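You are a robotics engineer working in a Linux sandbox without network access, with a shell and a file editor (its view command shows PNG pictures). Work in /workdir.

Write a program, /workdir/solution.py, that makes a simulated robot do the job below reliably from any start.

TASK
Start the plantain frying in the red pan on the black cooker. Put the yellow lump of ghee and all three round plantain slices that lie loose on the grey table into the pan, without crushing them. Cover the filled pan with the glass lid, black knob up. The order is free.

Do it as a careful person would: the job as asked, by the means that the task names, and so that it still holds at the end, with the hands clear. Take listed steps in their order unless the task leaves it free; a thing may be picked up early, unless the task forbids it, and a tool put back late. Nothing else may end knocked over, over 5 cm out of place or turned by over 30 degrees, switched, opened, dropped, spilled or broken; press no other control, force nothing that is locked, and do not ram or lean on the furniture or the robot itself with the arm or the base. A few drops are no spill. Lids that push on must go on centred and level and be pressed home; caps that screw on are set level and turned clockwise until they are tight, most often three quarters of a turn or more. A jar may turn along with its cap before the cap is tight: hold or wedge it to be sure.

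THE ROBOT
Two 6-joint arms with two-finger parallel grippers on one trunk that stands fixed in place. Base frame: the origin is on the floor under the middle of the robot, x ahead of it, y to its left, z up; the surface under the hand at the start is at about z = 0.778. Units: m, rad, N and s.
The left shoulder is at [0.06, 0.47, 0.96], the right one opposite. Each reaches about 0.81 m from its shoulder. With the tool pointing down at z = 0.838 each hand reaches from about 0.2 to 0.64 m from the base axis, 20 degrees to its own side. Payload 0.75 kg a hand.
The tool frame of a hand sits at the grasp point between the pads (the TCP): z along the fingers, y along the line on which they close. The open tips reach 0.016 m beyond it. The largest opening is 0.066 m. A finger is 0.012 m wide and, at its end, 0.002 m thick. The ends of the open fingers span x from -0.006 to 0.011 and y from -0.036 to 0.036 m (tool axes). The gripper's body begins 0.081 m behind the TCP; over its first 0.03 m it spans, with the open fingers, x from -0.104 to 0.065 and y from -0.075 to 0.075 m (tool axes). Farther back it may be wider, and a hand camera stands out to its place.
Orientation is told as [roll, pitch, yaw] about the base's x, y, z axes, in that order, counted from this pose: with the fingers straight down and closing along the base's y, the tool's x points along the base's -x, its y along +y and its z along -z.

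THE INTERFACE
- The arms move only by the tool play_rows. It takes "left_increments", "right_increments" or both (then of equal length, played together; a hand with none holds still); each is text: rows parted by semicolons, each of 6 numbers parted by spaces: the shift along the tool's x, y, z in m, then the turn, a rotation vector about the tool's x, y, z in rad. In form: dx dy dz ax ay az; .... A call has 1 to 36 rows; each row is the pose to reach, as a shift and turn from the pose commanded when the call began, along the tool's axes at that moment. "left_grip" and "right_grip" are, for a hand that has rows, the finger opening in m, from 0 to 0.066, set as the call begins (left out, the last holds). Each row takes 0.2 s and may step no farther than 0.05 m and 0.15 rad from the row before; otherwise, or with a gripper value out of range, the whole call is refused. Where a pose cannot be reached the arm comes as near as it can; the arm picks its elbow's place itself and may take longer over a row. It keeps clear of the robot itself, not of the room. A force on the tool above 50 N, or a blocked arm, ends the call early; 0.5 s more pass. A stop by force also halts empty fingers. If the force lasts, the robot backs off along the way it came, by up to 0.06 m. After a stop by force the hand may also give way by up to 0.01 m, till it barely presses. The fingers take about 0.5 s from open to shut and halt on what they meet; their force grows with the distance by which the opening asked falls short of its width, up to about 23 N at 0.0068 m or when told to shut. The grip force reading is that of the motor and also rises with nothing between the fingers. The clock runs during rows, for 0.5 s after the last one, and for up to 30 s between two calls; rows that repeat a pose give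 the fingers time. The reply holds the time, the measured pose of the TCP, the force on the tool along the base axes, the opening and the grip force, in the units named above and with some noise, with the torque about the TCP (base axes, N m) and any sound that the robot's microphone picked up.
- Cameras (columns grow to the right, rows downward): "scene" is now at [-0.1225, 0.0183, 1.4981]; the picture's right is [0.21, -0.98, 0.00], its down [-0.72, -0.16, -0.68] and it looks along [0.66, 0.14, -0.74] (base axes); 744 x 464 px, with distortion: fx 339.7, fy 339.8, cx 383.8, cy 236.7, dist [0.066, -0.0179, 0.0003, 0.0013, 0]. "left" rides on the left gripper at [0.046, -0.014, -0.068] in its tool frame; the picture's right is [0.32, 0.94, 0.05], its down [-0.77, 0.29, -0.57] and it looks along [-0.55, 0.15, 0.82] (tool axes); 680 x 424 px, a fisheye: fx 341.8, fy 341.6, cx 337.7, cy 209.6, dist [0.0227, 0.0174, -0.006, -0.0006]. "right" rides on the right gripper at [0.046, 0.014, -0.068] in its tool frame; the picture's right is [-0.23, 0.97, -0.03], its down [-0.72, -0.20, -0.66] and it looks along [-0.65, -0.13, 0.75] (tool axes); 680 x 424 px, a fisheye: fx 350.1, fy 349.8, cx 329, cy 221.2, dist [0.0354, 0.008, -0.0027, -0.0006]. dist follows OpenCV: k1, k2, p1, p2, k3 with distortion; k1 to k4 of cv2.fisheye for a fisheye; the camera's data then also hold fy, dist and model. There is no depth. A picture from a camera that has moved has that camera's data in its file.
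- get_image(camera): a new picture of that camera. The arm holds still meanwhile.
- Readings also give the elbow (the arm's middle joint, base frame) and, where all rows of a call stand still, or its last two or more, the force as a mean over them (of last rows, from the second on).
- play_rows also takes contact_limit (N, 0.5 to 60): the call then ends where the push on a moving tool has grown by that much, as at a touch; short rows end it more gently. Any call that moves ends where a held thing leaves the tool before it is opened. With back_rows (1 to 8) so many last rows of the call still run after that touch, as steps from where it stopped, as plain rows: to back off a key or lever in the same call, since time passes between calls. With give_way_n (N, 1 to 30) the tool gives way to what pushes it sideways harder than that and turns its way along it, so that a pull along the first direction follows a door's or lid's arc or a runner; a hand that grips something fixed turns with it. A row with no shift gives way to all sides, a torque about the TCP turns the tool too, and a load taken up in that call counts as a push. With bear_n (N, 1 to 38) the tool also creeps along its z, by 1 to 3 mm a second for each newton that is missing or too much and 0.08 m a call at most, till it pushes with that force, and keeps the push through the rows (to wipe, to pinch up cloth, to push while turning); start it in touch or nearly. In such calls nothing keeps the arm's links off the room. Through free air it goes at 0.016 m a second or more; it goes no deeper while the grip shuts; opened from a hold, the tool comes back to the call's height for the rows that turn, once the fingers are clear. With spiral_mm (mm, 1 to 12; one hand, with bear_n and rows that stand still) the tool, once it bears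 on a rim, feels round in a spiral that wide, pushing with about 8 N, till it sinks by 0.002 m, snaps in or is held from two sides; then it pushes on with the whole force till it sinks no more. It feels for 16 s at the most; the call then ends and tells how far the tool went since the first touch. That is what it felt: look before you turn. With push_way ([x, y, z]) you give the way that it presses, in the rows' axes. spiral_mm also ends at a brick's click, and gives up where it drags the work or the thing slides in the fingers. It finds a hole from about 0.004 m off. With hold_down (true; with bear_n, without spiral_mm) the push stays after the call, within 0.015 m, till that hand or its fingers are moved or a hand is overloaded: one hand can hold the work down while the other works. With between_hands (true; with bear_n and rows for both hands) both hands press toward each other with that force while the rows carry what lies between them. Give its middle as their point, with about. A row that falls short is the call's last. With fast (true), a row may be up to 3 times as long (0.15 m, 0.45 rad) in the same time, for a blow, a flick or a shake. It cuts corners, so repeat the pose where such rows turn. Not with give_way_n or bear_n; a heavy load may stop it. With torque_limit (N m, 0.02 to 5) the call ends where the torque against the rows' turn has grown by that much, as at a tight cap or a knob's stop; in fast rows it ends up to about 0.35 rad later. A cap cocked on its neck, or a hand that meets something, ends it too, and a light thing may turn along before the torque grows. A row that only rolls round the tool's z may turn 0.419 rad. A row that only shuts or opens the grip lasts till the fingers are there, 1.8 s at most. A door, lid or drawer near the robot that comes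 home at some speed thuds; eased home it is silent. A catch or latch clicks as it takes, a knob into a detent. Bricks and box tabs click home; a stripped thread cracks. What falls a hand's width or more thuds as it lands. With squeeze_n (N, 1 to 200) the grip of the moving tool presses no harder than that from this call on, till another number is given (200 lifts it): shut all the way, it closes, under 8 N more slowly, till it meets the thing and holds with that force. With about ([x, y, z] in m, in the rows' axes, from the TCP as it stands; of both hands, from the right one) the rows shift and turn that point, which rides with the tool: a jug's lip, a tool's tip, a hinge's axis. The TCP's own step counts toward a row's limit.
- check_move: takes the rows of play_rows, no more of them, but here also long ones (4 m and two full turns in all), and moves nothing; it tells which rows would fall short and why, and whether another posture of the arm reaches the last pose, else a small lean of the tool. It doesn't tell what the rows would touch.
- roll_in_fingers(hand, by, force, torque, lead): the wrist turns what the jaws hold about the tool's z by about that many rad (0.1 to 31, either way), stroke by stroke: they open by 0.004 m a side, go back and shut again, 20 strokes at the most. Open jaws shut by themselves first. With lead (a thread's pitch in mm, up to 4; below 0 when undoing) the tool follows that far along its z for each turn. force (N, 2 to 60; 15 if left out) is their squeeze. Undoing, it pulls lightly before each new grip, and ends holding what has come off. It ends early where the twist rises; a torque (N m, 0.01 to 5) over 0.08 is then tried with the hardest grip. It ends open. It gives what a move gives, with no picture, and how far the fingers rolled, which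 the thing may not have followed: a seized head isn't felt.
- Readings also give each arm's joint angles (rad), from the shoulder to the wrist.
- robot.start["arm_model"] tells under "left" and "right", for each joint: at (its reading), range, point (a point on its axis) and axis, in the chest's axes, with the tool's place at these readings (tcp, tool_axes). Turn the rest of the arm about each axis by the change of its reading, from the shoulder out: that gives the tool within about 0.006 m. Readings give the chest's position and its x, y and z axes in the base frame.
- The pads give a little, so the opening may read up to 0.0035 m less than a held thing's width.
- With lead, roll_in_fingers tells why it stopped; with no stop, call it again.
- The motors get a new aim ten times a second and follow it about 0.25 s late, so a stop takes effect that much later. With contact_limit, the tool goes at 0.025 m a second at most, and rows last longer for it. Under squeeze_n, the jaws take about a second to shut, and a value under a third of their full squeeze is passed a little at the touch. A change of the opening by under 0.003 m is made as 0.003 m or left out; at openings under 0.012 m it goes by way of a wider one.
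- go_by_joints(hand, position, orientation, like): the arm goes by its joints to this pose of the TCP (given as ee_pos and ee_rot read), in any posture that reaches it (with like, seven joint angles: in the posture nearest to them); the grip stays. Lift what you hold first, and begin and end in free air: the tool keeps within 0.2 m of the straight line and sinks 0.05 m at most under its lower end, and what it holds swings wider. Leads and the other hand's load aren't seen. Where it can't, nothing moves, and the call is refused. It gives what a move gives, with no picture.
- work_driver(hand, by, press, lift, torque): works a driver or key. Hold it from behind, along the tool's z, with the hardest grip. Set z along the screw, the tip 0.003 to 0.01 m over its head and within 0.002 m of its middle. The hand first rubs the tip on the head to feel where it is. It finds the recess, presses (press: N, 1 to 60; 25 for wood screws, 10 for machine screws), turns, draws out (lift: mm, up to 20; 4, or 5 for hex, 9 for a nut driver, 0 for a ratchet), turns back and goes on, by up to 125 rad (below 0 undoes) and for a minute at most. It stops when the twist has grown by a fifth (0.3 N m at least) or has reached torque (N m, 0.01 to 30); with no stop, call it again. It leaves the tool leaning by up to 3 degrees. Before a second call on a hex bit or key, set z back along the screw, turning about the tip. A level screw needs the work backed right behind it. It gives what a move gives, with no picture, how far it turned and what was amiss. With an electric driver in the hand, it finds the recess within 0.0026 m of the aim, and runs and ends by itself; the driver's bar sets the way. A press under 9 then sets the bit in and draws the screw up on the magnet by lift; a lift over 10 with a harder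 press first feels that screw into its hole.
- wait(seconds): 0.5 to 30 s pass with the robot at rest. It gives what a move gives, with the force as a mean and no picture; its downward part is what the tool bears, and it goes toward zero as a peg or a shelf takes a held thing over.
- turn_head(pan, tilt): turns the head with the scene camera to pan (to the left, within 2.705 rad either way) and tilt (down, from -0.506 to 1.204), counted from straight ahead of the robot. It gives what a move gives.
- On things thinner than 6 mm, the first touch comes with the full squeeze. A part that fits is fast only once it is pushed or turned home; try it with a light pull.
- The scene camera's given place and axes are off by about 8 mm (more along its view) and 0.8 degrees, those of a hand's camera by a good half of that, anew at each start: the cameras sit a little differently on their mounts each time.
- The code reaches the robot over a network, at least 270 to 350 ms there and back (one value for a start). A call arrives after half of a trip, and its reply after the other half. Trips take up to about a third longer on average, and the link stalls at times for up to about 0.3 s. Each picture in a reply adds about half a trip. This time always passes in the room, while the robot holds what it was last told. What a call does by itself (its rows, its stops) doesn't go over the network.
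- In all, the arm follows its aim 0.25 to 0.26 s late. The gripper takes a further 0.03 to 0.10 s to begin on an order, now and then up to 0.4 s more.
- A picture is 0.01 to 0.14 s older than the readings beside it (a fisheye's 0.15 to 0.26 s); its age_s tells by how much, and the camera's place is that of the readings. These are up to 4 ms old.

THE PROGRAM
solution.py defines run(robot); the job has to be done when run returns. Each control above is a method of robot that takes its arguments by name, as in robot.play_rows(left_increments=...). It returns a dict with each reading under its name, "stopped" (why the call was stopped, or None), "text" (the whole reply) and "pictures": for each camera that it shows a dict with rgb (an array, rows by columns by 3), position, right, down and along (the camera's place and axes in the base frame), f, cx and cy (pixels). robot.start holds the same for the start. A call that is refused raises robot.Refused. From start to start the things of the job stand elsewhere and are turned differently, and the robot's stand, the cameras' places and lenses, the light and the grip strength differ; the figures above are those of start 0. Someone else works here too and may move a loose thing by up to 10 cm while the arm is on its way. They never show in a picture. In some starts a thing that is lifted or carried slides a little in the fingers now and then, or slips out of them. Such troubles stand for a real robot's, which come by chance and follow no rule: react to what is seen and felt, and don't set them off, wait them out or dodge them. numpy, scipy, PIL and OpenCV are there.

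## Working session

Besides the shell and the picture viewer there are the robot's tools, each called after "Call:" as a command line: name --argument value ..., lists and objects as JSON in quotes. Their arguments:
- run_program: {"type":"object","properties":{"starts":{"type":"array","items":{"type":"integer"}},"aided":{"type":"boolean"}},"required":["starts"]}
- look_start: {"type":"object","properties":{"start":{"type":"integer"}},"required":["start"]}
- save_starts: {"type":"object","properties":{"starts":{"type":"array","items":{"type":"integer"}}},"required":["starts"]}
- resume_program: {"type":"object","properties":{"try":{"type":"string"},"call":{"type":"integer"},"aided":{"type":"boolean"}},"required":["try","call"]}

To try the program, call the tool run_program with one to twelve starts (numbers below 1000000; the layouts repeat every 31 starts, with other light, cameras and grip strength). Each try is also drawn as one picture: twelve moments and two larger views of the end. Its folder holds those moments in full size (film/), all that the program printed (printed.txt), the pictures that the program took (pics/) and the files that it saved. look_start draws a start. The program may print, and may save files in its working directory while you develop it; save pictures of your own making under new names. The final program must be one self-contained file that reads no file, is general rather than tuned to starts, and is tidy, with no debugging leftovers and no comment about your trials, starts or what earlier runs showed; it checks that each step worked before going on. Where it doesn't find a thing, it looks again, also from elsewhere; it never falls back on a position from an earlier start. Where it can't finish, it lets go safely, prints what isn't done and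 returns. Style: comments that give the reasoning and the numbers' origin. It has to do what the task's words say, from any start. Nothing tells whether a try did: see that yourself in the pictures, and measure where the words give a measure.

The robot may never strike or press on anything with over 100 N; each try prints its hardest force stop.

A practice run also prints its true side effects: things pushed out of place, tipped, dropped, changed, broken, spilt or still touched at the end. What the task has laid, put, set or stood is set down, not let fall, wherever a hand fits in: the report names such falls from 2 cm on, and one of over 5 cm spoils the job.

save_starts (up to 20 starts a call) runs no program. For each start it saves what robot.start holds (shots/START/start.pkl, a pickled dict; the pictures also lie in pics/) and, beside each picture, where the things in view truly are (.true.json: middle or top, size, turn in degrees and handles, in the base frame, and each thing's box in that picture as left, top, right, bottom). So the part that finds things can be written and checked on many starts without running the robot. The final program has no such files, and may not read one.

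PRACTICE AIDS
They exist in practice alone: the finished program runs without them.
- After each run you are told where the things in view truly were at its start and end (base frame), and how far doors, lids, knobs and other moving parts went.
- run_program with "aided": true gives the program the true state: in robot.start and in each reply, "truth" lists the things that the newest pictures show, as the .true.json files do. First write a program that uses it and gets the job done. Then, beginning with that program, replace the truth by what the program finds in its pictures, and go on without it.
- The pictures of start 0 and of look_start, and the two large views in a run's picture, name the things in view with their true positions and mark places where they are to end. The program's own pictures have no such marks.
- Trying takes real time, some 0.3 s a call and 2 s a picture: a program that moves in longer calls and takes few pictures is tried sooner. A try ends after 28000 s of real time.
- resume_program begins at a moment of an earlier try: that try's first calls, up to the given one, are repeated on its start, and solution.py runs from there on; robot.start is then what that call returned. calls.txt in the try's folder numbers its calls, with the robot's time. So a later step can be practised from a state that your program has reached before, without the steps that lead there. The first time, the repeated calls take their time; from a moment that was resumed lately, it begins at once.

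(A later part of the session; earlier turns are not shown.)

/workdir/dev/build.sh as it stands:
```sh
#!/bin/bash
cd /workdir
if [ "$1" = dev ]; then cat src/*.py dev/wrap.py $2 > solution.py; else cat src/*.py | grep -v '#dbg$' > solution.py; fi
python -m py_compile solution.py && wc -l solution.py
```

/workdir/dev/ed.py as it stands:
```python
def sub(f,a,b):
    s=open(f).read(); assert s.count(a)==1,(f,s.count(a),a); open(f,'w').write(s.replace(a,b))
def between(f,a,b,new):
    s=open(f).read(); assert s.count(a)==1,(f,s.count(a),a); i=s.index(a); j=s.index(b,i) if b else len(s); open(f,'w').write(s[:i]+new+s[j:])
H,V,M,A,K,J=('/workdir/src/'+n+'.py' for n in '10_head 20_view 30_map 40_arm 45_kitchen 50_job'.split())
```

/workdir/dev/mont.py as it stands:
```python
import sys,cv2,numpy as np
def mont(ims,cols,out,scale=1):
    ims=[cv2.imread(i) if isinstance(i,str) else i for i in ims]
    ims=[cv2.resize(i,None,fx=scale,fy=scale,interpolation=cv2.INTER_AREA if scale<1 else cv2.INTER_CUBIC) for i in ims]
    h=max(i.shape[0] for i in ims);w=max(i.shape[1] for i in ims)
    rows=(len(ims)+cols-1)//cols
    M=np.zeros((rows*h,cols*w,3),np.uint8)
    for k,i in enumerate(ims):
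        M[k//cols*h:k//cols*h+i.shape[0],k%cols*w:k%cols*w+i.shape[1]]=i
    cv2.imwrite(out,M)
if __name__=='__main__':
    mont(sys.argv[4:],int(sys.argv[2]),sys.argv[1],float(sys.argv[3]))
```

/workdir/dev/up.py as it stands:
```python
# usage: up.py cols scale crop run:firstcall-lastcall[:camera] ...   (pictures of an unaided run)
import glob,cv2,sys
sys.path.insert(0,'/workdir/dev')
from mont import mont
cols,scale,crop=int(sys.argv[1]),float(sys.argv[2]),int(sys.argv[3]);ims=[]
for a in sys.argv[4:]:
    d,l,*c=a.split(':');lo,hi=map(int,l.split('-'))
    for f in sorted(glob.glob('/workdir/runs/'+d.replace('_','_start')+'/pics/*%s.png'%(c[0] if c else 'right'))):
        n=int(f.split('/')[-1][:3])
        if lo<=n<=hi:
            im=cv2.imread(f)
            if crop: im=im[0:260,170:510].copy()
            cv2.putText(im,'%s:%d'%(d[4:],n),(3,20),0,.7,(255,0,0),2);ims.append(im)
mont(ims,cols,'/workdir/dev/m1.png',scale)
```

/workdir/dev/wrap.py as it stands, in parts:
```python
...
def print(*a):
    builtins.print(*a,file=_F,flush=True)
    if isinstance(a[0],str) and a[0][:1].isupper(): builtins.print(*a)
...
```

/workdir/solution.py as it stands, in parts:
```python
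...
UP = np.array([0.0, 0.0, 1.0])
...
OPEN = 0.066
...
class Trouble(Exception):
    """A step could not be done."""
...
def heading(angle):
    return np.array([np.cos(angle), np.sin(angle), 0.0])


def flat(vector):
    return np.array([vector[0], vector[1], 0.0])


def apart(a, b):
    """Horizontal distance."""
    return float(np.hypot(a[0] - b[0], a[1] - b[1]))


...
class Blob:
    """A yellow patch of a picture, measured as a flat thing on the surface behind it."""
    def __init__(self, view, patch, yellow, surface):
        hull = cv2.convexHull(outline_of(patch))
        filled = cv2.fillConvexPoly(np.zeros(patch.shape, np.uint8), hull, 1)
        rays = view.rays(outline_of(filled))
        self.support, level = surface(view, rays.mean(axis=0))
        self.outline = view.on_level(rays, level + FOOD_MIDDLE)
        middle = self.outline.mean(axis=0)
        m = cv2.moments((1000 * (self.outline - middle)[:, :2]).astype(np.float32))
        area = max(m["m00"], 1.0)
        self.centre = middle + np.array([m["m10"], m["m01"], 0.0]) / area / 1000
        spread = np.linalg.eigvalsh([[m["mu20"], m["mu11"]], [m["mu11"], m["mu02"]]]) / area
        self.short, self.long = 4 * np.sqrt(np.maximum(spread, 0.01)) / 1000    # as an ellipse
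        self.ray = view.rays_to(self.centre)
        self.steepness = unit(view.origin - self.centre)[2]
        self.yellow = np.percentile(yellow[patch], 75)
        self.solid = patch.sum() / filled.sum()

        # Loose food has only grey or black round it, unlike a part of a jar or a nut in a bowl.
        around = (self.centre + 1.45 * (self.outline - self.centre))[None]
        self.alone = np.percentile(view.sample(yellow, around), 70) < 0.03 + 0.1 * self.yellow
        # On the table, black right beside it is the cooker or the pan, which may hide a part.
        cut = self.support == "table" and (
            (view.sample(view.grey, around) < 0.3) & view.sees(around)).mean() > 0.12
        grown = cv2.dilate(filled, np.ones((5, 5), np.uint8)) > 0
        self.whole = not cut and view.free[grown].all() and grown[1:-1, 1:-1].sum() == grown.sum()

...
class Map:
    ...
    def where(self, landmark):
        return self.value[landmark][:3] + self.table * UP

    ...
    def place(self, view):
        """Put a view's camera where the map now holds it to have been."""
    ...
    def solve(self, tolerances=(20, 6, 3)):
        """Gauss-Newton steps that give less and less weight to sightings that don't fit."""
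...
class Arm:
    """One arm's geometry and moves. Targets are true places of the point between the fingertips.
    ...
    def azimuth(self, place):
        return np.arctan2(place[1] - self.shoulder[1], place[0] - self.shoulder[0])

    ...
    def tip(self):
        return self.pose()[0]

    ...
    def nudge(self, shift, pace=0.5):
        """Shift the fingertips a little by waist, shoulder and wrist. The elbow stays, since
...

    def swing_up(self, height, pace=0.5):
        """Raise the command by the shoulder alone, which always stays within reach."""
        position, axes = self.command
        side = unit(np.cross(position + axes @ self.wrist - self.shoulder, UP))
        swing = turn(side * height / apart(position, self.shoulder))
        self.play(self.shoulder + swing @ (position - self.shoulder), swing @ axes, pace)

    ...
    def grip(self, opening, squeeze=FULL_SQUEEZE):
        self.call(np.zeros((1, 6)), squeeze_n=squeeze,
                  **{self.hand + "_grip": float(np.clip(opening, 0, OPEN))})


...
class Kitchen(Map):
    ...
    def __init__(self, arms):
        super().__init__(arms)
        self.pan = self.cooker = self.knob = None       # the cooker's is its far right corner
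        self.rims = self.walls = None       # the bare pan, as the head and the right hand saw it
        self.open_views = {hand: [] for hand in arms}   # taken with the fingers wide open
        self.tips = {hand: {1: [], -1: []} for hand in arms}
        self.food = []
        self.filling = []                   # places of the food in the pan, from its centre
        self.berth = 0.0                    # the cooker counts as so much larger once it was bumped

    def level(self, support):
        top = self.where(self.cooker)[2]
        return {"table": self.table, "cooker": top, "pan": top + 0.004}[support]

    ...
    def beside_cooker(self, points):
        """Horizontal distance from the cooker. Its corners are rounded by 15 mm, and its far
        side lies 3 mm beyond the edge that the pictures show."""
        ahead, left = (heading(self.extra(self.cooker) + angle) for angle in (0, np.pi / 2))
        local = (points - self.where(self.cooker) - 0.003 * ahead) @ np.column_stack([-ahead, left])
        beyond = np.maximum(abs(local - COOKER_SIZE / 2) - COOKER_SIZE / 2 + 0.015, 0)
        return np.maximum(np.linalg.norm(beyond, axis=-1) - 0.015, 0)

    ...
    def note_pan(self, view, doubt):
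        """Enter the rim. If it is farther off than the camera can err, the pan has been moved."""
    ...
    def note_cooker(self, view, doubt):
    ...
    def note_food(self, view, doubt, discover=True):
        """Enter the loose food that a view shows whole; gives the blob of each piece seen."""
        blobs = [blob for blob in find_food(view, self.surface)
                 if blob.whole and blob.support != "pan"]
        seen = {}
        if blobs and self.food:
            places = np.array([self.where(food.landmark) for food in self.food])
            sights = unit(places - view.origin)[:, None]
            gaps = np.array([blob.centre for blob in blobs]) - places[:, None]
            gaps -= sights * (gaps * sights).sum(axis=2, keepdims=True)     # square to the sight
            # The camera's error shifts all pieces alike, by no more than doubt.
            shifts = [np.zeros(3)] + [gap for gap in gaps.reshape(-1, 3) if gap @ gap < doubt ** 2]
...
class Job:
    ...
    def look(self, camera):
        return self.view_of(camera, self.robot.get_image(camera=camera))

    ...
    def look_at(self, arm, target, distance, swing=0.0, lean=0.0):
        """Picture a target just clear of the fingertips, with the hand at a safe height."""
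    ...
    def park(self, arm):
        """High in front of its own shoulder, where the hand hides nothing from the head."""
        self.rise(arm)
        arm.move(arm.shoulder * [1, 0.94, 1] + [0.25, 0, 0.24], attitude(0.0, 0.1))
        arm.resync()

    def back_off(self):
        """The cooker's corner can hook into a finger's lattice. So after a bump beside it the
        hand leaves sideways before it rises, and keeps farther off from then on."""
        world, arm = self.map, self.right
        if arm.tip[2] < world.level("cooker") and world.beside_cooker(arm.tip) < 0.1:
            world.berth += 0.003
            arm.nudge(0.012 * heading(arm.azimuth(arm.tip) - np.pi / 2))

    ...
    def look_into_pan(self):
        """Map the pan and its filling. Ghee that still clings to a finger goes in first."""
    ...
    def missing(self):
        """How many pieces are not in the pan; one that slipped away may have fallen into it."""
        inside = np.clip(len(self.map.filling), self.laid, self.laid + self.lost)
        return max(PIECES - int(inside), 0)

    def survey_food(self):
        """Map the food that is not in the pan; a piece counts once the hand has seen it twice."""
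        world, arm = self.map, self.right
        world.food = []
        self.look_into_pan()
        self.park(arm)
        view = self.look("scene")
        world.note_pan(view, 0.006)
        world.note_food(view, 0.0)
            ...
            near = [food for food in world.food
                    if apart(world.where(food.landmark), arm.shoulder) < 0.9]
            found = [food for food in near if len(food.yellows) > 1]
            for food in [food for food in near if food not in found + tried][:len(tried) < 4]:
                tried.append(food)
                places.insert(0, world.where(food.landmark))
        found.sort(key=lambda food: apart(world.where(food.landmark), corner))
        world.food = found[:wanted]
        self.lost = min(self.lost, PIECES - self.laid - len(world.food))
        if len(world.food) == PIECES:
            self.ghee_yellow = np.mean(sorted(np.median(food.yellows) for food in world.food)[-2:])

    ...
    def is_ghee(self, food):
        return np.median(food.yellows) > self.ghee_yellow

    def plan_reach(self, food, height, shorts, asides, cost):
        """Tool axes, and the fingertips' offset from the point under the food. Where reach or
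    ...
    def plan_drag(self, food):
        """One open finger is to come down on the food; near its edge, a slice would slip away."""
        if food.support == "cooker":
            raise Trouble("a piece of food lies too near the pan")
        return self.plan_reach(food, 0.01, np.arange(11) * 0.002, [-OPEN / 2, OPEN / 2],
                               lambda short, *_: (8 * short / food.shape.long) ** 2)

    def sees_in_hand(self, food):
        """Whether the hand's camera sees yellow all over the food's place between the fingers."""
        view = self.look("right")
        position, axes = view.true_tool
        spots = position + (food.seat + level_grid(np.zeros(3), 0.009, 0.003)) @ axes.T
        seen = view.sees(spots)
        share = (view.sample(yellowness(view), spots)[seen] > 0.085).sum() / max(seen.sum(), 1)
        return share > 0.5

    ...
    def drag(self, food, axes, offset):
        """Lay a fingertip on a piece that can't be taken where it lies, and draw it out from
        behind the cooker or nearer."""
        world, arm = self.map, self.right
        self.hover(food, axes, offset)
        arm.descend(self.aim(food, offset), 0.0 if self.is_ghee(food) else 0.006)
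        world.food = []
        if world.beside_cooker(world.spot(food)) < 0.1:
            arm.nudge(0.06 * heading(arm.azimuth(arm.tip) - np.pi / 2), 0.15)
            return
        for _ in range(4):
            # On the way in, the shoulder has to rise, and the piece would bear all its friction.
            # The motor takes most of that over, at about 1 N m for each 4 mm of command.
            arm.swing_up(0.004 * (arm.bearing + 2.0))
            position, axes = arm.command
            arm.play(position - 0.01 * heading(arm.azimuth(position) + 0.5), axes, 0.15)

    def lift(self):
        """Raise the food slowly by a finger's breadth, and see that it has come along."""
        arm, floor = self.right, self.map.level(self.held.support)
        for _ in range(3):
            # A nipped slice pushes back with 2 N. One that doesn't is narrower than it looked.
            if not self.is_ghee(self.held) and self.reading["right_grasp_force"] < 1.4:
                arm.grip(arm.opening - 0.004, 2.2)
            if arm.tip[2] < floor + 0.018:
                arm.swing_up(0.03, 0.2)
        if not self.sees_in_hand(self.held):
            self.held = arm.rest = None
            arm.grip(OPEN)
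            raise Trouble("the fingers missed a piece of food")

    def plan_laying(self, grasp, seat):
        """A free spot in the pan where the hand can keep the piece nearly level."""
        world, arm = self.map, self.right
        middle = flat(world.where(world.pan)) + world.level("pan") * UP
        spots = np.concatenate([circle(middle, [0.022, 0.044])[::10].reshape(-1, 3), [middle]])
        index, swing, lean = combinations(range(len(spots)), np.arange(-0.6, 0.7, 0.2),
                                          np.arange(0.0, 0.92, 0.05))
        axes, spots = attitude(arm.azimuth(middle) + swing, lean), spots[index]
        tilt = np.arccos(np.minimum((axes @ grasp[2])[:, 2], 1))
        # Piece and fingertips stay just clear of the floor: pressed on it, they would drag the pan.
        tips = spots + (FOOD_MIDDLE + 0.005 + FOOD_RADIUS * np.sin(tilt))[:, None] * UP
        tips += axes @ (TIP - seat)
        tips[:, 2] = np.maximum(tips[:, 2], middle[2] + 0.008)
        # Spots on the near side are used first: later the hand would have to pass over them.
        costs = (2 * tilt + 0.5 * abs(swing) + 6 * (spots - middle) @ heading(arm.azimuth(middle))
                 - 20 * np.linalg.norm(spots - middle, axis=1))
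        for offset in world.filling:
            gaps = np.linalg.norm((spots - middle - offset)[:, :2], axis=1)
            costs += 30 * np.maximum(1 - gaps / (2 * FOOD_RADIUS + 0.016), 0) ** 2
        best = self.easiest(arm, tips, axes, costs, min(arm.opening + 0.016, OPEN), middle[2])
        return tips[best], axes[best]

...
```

View /workdir/dev/m1.png

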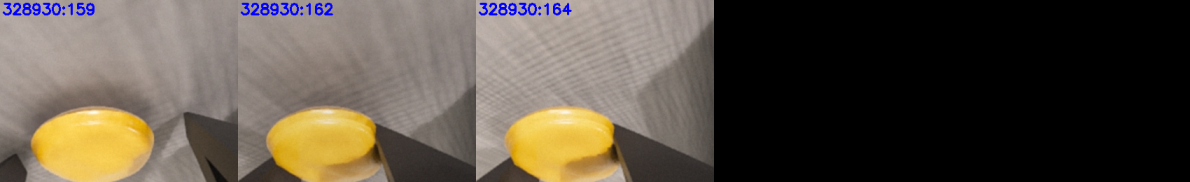

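```bash
cd /workdir/dev && python - <<'E'
from ed import *
sub(V,'''        cut = self.support == "table" and (''','''        self.cut = self.support == "table" and (''')
sub(V,'self.whole = not cut and view.free','self.whole = view.free')
sub(K,'''                 if blob.whole and blob.support != "pan"]''','''                 if blob.whole and blob.support != "pan" and (self.lenient or not blob.cut)]''')
sub(K,'''        self.food = []
        self.filling = []  ''','''        self.food = []
        self.lenient = False                # whether a piece counts that the cooker partly hides
        self.filling = []  ''')
between(J,'    def survey_food(self):','        self.lost = min(','''    def search_food(self, wanted):
        """The pieces that the hand has seen twice, from the cooker outward."""
        world, arm = self.map, self.right
        # What the head doesn't see lies behind the cooker or the pan, so the hand looks there.
        corner = flat(world.where(world.cooker)) + world.table * UP
        places = [corner + [x, y, 0] for x, y in ((0.07, 0.02), (0.07, 0.16), (-0.1, -0.03))]
        tried, found = [], []
        while len(found) < wanted and places:
            target = places.pop(0)
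            for swing, lean in ((0.0, 0.0), self.ASIDE):
                view = self.look_at(arm, target, 0.3, swing, lean)
                world.note_food(view, 0.04)
                world.solve()
                world.place(view)
                world.note_cooker(view, 0.01)
                world.solve()
            near = [food for food in world.food
                    if apart(world.where(food.landmark), arm.shoulder) < 0.9]
            found = [food for food in near if len(food.yellows) > 1]
            for food in [food for food in near if food not in found + tried][:len(tried) < 4]:
                tried.append(food)
                places.insert(0, world.where(food.landmark))
        return sorted(found, key=lambda food: apart(world.where(food.landmark), corner))

    def survey_food(self):
        """Map the food that is not in the pan."""
        world = self.map
        world.food, world.lenient = [], False
        self.look_into_pan()
        self.park(self.right)
        view = self.look("scene")
        world.note_pan(view, 0.006)
        world.note_food(view, 0.0)
        world.solve()
        wanted = self.missing()
        found = self.search_food(wanted)
        if len(found) < wanted:                 # a piece that touches the cooker never shows whole
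            world.lenient = True
            found = self.search_food(wanted)
        world.food = found[:wanted]
''')
sub(A,'''    def swing_up(self, height''','''    def sidestep(self, distance, pace=0.5):
        """Turn the waist to the right, which is away from the cooker."""
        self.nudge(distance * heading(self.azimuth(self.tip) - np.pi / 2), pace)

    def swing_up(self, height''')
sub(J,'arm.nudge(0.012 * heading(arm.azimuth(arm.tip) - np.pi / 2))','arm.sidestep(0.012)')
sub(J,'arm.nudge(0.06 * heading(arm.azimuth(arm.tip) - np.pi / 2), 0.15)','arm.sidestep(0.06, 0.15)')
between(J,'        return self.plan_reach(food, 0.01,','''
    def sees_in_hand''','''
        def cost(short, aside, *_):
            return (8 * np.hypot(short, abs(aside) - OPEN / 2) / food.shape.long) ** 2

        asides = np.outer([-1, 1], OPEN / 2 + np.arange(3) * 0.006).ravel()
        return self.plan_reach(food, 0.01, np.arange(11) * 0.002, asides, cost)
''')
between(J,'        arm, floor = self.right, self.map.level(self.held.support)','''
    def plan_laying''','''        arm, food = self.right, self.held
        for _ in range(3):
            # A nipped slice pushes back with 2 N. One that doesn't is narrower than it looked.
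            if not self.is_ghee(food) and self.reading["right_grasp_force"] < 1.4:
                arm.grip(arm.opening - 0.004, 2.2)
            if arm.tip[2] < self.map.level(food.support) + 0.018:
                arm.swing_up(0.03, 0.2)
        if not self.sees_in_hand(food):
            self.held = arm.rest = None
            # Ghee may hang from one finger, which in opening would tip it against the cooker.
            if self.is_ghee(food) and 0 < self.map.beside_cooker(arm.tip) < 0.1:
                arm.sidestep(0.06, 0.15)
            arm.grip(OPEN)
            raise Trouble("the fingers missed a piece of food")
''')
E
cd ..
sed -n 138,143p runs/040_start328930/calls.txt; dev/build.sh; awk 'length>100' solution.py; dev/build.sh dev dev/resume2.py; python - <<'E'
import pickle,numpy as np
a,b=(pickle.load(open('/workdir/shots/%d/start.pkl'%i,'rb'))['arm_model']['right'] for i in (20,623844))
for m in (a,b): print(np.round(m['point'][1],4),np.round(np.array(m['tool_axes'])@(np.array(m['point'][5])-m['tcp']),4))
E
```

```text
138 218.5 s play_rows
139 218.8 s get_image
140 222.6 s play_rows
141 223.7 s go_by_joints
142 224.1 s get_image
143 227.9 s play_rows
1722 solution.py
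1813 solution.py
[ 0.06 -0.47  0.  ] [-0.     -0.     -0.1997]
[ 0.06 -0.47  0.  ] [-1.000e-04  0.000e+00 -1.997e-01]
```

Call:
resume_program --try "040_start328930" --call 142 --aided true

```text
start 328930: the program ran to its end; ended at 397 s after 113 calls; force stops 0; side effects: none; picture: runs/043_start328930/film.png
truly, at the start (base frame, m): ghee lump middle [0.638, -0.29, 0.79]; red kadai pan middle [0.419, -0.092, 0.887], turned -81.0 degrees; plantain slice middle [0.632, -0.369, 0.787]; plantain slice middle [0.604, -0.438, 0.788]; plantain slice middle [0.692, -0.333, 0.787]; glass pan lid middle [0.46, 0.24, 0.812], turned -3.0 degrees; lock key middle [0.316, -0.259, 0.841], slid to -0.0 (shut 0.0, open 0.001); timer key middle [0.341, -0.261, 0.841], slid to -0.0 (shut 0.0, open 0.001); down key middle [0.363, -0.263, 0.841], slid to -0.0 (shut 0.0, open 0.001); socket switch middle [0.476, 0.702, 0.972], turned to 8.0 degrees (shut -8.0, open 8.0); induction cooker middle [0.429, -0.112, 0.812], turned -5.0 degrees; induction cooker plug middle [0.55, 0.694, 0.972], turned -5.0 degrees; induction cooker cord middle [0.511, 0.327, 0.806]
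truly, at the end (base frame, m): red kadai pan middle [0.419, -0.092, 0.887], turned -81.0 degrees; plantain slice middle [0.378, -0.071, 0.851]; plantain slice middle [0.391, -0.134, 0.852]; plantain slice middle [0.457, -0.112, 0.851]; glass pan lid middle [0.46, 0.24, 0.812], turned -3.0 degrees; socket switch middle [0.476, 0.702, 0.972], turned to 8.0 degrees (shut -8.0, open 8.0); lock key middle [0.316, -0.259, 0.841], slid to -0.0 (shut 0.0, open 0.001); timer key middle [0.341, -0.261, 0.841], slid to -0.0 (shut 0.0, open 0.001); induction cooker plug middle [0.55, 0.694, 0.972], turned -5.0 degrees; down key middle [0.363, -0.263, 0.841], slid to -0.0 (shut 0.0, open 0.001); up key middle [0.477, -0.273, 0.841], slid to -0.0 (shut 0.0, open 0.001)
truly, parts that move: lock key slides from 0 (shut) to 1 (open) mm: -0 at the start, -0 to -0 on the way, -0 at the end; timer key slides from 0 (shut) to 1 (open) mm: -0 at the start, -0 to -0 on the way, -0 at the end; down key slides from 0 (shut) to 1 (open) mm: -0 at the start, -0 to -0 on the way, -0 at the end; socket switch turns from -8 (shut) to 8 (open) degrees: 8 at the start, 8 to 8 on the way, 8 at the end; up key slides from 0 (shut) to 1 (open) mm: -0 at the start, -0 to -0 on the way, -0 at the end; menu key slides from 0 (shut) to 1 (open) mm: -0 at the start, -0 to -0 on the way, -0 at the end; power key slides from 0 (shut) to 1 (open) mm: -0 at the start, -0 to -0 on the way, -0 at the end
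Missing 0
```

```bash
cd /workdir && dev/build.sh; grep -v '^      \.' runs/043_start328930/trace.txt | grep -E -B1 '  plan' | cut -c1-100; grep -E '  (drawn|gripped|holds|new food)' runs/043_start328930/trace.txt | cut -c1-100; python dev/up.py 9 0.5 1 043_328930:205-400
```

```text
1722 solution.py
  easiest cost 0.99 room 0.0164 0.1757
  plan swing -0.49 lean 0.00 short 0.000 aside -0.033 width 0.039
--
  easiest cost 4.78 room 0.0105 0.1400
  plan swing -0.40 lean 0.15 short 0.000 aside 0.000 width 0.039
  new food right table [ 0.6111 -0.2562  0.7897] 39/56 y0.71
  drawn from [-0.0004 -0.0011  0.0005] b 3.9
  drawn [ 0.0173 -0.0511 -0.0031] b 2.7
  new food right table [ 0.6319 -0.3062  0.789 ] 41/62 y0.65
  holds: share 1.00 opening 0.0657
  gripped [0.0011 0.0011 0.0012] opening 0.0298 b -0.1
  holds: share 1.00 opening 0.0270
  holds: share 1.00 opening 0.0270
```

View /workdir/dev/m1.png

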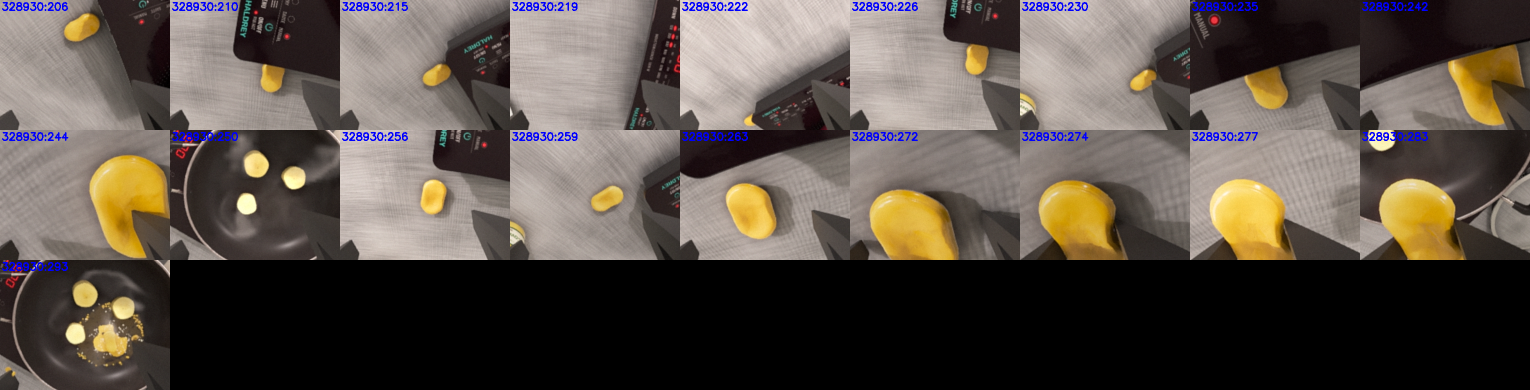

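```bash
cd /workdir; cat > dev/exp3.py <<'E'
import numpy as np,cv2
from scipy.spatial.transform import Rotation
DOWN=np.diag([-1.,1,-1]);UP=np.array([0,0,1.]);SH=np.array([.06,-.47,.96])
def run(robot):
    r=robot.start if 'right_ee_pos' in robot.start else robot.wait(seconds=.5)
    A=Rotation.from_euler('xyz',r['right_ee_rot']).as_matrix()@DOWN;p=np.array(r['right_ee_pos']);print('from',p)
    v=-UP*.06/np.hypot(*(p-SH)[:2]);w=np.r_[(SH+cv2.Rodrigues(v)[0]@(p-SH)-p)@A,v@A]
    def go(w,n):
        robot.play_rows(right_increments=';'.join(' '.join('%.5f'%x for x in w*(.5-.5*np.cos(t))) for t in np.linspace(0,np.pi,n+1)[1:]));robot.get_image(camera='right')
    go(w,14)
    robot.play_rows(right_increments='0 0 0 0 0 0',right_grip=.066,squeeze_n=200);robot.get_image(camera='right')
    go(np.r_[.1*UP@A,0,0,0],8)
E
cp dev/exp3.py solution.py
```

```text
(no output)
```

Call:
resume_program --try "040_start328930" --call 133 --aided true

```text
start 328930: the program ran to its end; ended at 219 s after 6 calls; force stops 0; side effects: none; picture: runs/044_start328930/film.png
truly, at the start (base frame, m): ghee lump middle [0.638, -0.29, 0.79]; red kadai pan middle [0.419, -0.092, 0.887], turned -81.0 degrees; plantain slice middle [0.632, -0.369, 0.787]; plantain slice middle [0.604, -0.438, 0.788]; plantain slice middle [0.692, -0.333, 0.787]; glass pan lid middle [0.46, 0.24, 0.812], turned -3.0 degrees; lock key middle [0.316, -0.259, 0.841], slid to -0.0 (shut 0.0, open 0.001); timer key middle [0.341, -0.261, 0.841], slid to -0.0 (shut 0.0, open 0.001); down key middle [0.363, -0.263, 0.841], slid to -0.0 (shut 0.0, open 0.001); socket switch middle [0.476, 0.702, 0.972], turned to 8.0 degrees (shut -8.0, open 8.0); induction cooker middle [0.429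, -0.112, 0.812], turned -5.0 degrees; induction cooker plug middle [0.55, 0.694, 0.972], turned -5.0 degrees; induction cooker cord middle [0.511, 0.327, 0.806]
truly, at the end (base frame, m): ghee lump middle [0.626, -0.31, 0.794]; red kadai pan middle [0.419, -0.092, 0.887], turned -81.0 degrees; plantain slice middle [0.378, -0.071, 0.851]; plantain slice middle [0.391, -0.134, 0.852]; plantain slice middle [0.457, -0.112, 0.851]; glass pan lid middle [0.46, 0.24, 0.812], turned -3.0 degrees; lid middle [0.816, -0.392, 0.869], turned -71.0 degrees; power key middle [0.527, -0.277, 0.841], slid to -0.0 (shut 0.0, open 0.001); menu key middle [0.501, -0.275, 0.841], slid to -0.0 (shut 0.0, open 0.001); ghee jar middle [0.816, -0.392, 0.827], turned -71.0 degrees; up key middle [0.477, -0.273, 0.841], slid to -0.0 (shut 0.0, open 0.001); cashew bowl middle [0.784, -0.53, 0.802], turned -118.0 degrees; spoon rest middle [0.602, -0.579, 0.795], turned 171.0 degrees; down key middle [0.363, -0.263, 0.841], slid to -0.0 (shut 0.0, open 0.001); timer key middle [0.341, -0.261, 0.841], slid to -0.0 (shut 0.0, open 0.001); induction cooker middle [0.429, -0.112, 0.812], turned -5.0 degrees
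truly, parts that move: lock key slides from 0 (shut) to 1 (open) mm: -0 at the start, -0 to -0 on the way, -0 at the end; timer key slides from 0 (shut) to 1 (open) mm: -0 at the start, -0 to -0 on the way, -0 at the end; down key slides from 0 (shut) to 1 (open) mm: -0 at the start, -0 to -0 on the way, -0 at the end; socket switch turns from -8 (shut) to 8 (open) degrees: 8 at the start, 8 to 8 on the way, 8 at the end; power key slides from 0 (shut) to 1 (open) mm: -0 at the start, -0 to -0 on the way, -0 at the end; menu key slides from 0 (shut) to 1 (open) mm: -0 at the start, -0 to -0 on the way, -0 at the end; up key slides from 0 (shut) to 1 (open) mm: -0 at the start, -0 to -0 on the way, -0 at the end
from [ 0.646  -0.2861  0.8387]
```

Call:
resume_program --try "031_start623844" --call 163 --aided true

```text
start 623844: the program ran to its end; ended at 262 s after 6 calls; force stops 0; side effects: none; picture: runs/045_start623844/film.png
truly, at the start (base frame, m): ghee lump middle [0.621, -0.208, 0.786]; red kadai pan middle [0.397, 0.009, 0.883], turned -179.0 degrees; plantain slice middle [0.618, -0.288, 0.783]; plantain slice middle [0.593, -0.358, 0.784]; plantain slice middle [0.676, -0.249, 0.783]; glass pan lid middle [0.409, 0.425, 0.808], turned -154.0 degrees; lock key middle [0.298, -0.19, 0.837], slid to -0.0 (shut 0.0, open 0.001); timer key middle [0.323, -0.192, 0.837], slid to -0.0 (shut 0.0, open 0.001); down key middle [0.346, -0.193, 0.837], slid to -0.0 (shut 0.0, open 0.001); induction cooker middle [0.405, -0.039, 0.808], turned -2.0 degrees; up key middle [0.46, -0.198, 0.837], slid to -0.0 (shut 0.0, open 0.001); menu key middle [0.484, -0.199, 0.837], slid to -0.0 (shut 0.0, open 0.001); power key middle [0.51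, -0.2, 0.837], slid to -0.0 (shut 0.0, open 0.001); induction cooker cord middle [0.434, 0.419, 0.804]
truly, at the end (base frame, m): ghee lump middle [0.621, -0.247, 0.786]; red kadai pan middle [0.397, 0.009, 0.883], turned -179.0 degrees; plantain slice middle [0.432, -0.015, 0.847]; plantain slice middle [0.371, -0.035, 0.848]; plantain slice middle [0.371, 0.042, 0.847]; glass pan lid middle [0.409, 0.425, 0.808], turned -154.0 degrees; power key middle [0.51, -0.2, 0.837], slid to -0.0 (shut 0.0, open 0.001); lid middle [0.85, -0.269, 0.867], turned -76.0 degrees; menu key middle [0.484, -0.199, 0.837], slid to -0.0 (shut 0.0, open 0.001); up key middle [0.46, -0.198, 0.837], slid to -0.0 (shut 0.0, open 0.001); ghee jar middle [0.85, -0.269, 0.824], turned -76.0 degrees; cashew bowl middle [0.766, -0.415, 0.798], turned -130.0 degrees; cashew middle [0.781, -0.427, 0.786], turned -18.0 degrees; spoon rest middle [0.589, -0.49, 0.792], turned 152.0 degrees; lid middle [0.919, -0.392, 0.847], turned -136.0 degrees; sugar jar middle [0.919, -0.392, 0.814], turned -136.0 degrees
truly, parts that move: lock key slides from 0 (shut) to 1 (open) mm: -0 at the start, -0 to -0 on the way, -0 at the end; timer key slides from 0 (shut) to 1 (open) mm: -0 at the start, -0 to -0 on the way, -0 at the end; down key slides from 0 (shut) to 1 (open) mm: -0 at the start, -0 to -0 on the way, -0 at the end; up key slides from 0 (shut) to 1 (open) mm: -0 at the start, -0 to -0 on the way, -0 at the end; menu key slides from 0 (shut) to 1 (open) mm: -0 at the start, -0 to -0 on the way, -0 at the end; power key slides from 0 (shut) to 1 (open) mm: -0 at the start, -0 to -0 on the way, -0 at the end; socket switch turns from -8 (shut) to 8 (open) degrees: 8 at the start, 8 to 8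 on the way, 8 at the end
from [ 0.6316 -0.2028  0.8377]
```

```bash
cd /workdir && dev/build.sh; a=$(ls runs | grep 328930 | tail -1 | sed 's/start//'); b=$(ls runs | grep 623844 | tail -1 | sed 's/start//'); echo $a $b; python dev/up.py 8 0.55 1 $a:0-999 $b:0-999
```

```text
1722 solution.py
044_328930 045_623844
```

View /workdir/dev/m1.png

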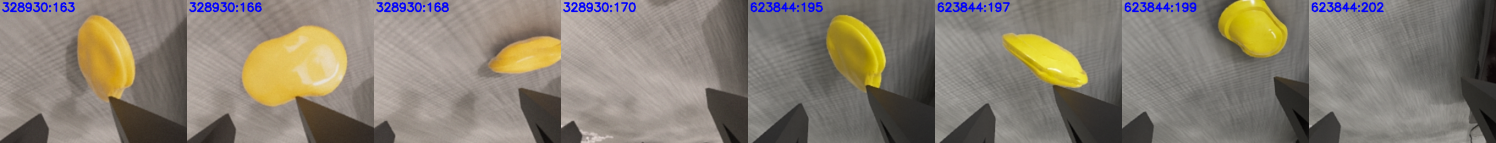

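```bash
cd /workdir && dev/build.sh && cp solution.py dev/final_046.py && wc -l solution.py && python -m pyflakes solution.py; diff dev/final_039.py solution.py; ls; ls tries 2>/dev/null | tail -5
```

```text
1722 solution.py
1722 solution.py
244c244
<         cut = self.support == "table" and (
---
>         self.cut = self.support == "table" and (
247c247
<         self.whole = not cut and view.free[grown].all() and grown[1:-1, 1:-1].sum() == grown.sum()
---
>         self.whole = view.free[grown].all() and grown[1:-1, 1:-1].sum() == grown.sum()
769a770,773
>     def sidestep(self, distance, pace=0.5):
>         """Turn the waist to the right, which is away from the cooker."""
>         self.nudge(distance * heading(self.azimuth(self.tip) - np.pi / 2), pace)
> 
822a827
>         self.lenient = False                # whether a piece counts that the cooker partly hides
953c958
<                  if blob.whole and blob.support != "pan"]
---
>                  if blob.whole and blob.support != "pan" and (self.lenient or not blob.cut)]
1144c1149
<             arm.nudge(0.012 * heading(arm.azimuth(arm.tip) - np.pi / 2))
---
>             arm.sidestep(0.012)
1229,1230c1234,1235
<     def survey_food(self):
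<         """Map the food that is not in the pan; a piece counts once the hand has seen it twice."""
---
>     def search_food(self, wanted):
>         """The pieces that the hand has seen twice, from the cooker outward."""
1232,1239d1236
<         world.food = []
<         self.look_into_pan()
<         self.park(arm)
<         view = self.look("scene")
<         world.note_pan(view, 0.006)
<         world.note_food(view, 0.0)
<         world.solve()
<         wanted = self.missing()
1259c1256,1272
<         found.sort(key=lambda food: apart(world.where(food.landmark), corner))
---
>         return sorted(found, key=lambda food: apart(world.where(food.landmark), corner))
> 
>     def survey_food(self):
>         """Map the food that is not in the pan."""
>         world = self.map
>         world.food, world.lenient = [], False
>         self.look_into_pan()
>         self.park(self.right)
>         view = self.look("scene")
>         world.note_pan(view, 0.006)
>         world.note_food(view, 0.0)
>         world.solve()
>         wanted = self.missing()
>         found = self.search_food(wanted)
>         if len(found) < wanted:                 # a piece that touches the cooker never shows whole
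>             world.lenient = True
>             found = self.search_food(wanted)
1311,1312c1324,1329
<         return self.plan_reach(food, 0.01, np.arange(11) * 0.002, [-OPEN / 2, OPEN / 2],
<                                lambda short, *_: (8 * short / food.shape.long) ** 2)
---
> 
>         def cost(short, aside, *_):
>             return (8 * np.hypot(short, abs(aside) - OPEN / 2) / food.shape.long) ** 2
> 
>         asides = np.outer([-1, 1], OPEN / 2 + np.arange(3) * 0.006).ravel()
>         return self.plan_reach(food, 0.01, np.arange(11) * 0.002, asides, cost)
1405c1422
<             arm.nudge(0.06 * heading(arm.azimuth(arm.tip) - np.pi / 2), 0.15)
---
>             arm.sidestep(0.06, 0.15)
1416c1433
<         arm, floor = self.right, self.map.level(self.held.support)
---
>         arm, food = self.right, self.held
1419c1436
<             if not self.is_ghee(self.held) and self.reading["right_grasp_force"] < 1.4:
---
>             if not self.is_ghee(food) and self.reading["right_grasp_force"] < 1.4:
1421c1438
<             if arm.tip[2] < floor + 0.018:
---
>             if arm.tip[2] < self.map.level(food.support) + 0.018:
1423c1440
<         if not self.sees_in_hand(self.held):
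---
>         if not self.sees_in_hand(food):
1424a1442,1444
>             # Ghee may hang from one finger, which in opening would tip it against the cooker.
>             if self.is_ghee(food) and 0 < self.map.beside_cooker(arm.tip) < 0.1:
>                 arm.sidestep(0.06, 0.15)
__pycache__
dev
pics
runs
shots
solution.py
src
start0
python3.13: No module named pyflakes
```

```bash
cd /workdir && python -c "
import random
r=random.SystemRandom()
s=[r.randrange(1000,1000000) for _ in range(12)]
print(s,[x%31 for x in s])"
```

```text
[289247, 119099, 165673, 825033, 586365, 578367, 863758, 528725, 121020, 807921, 784572, 996197] [17, 28, 9, 30, 0, 0, 5, 20, 27, 30, 24, 12]
```

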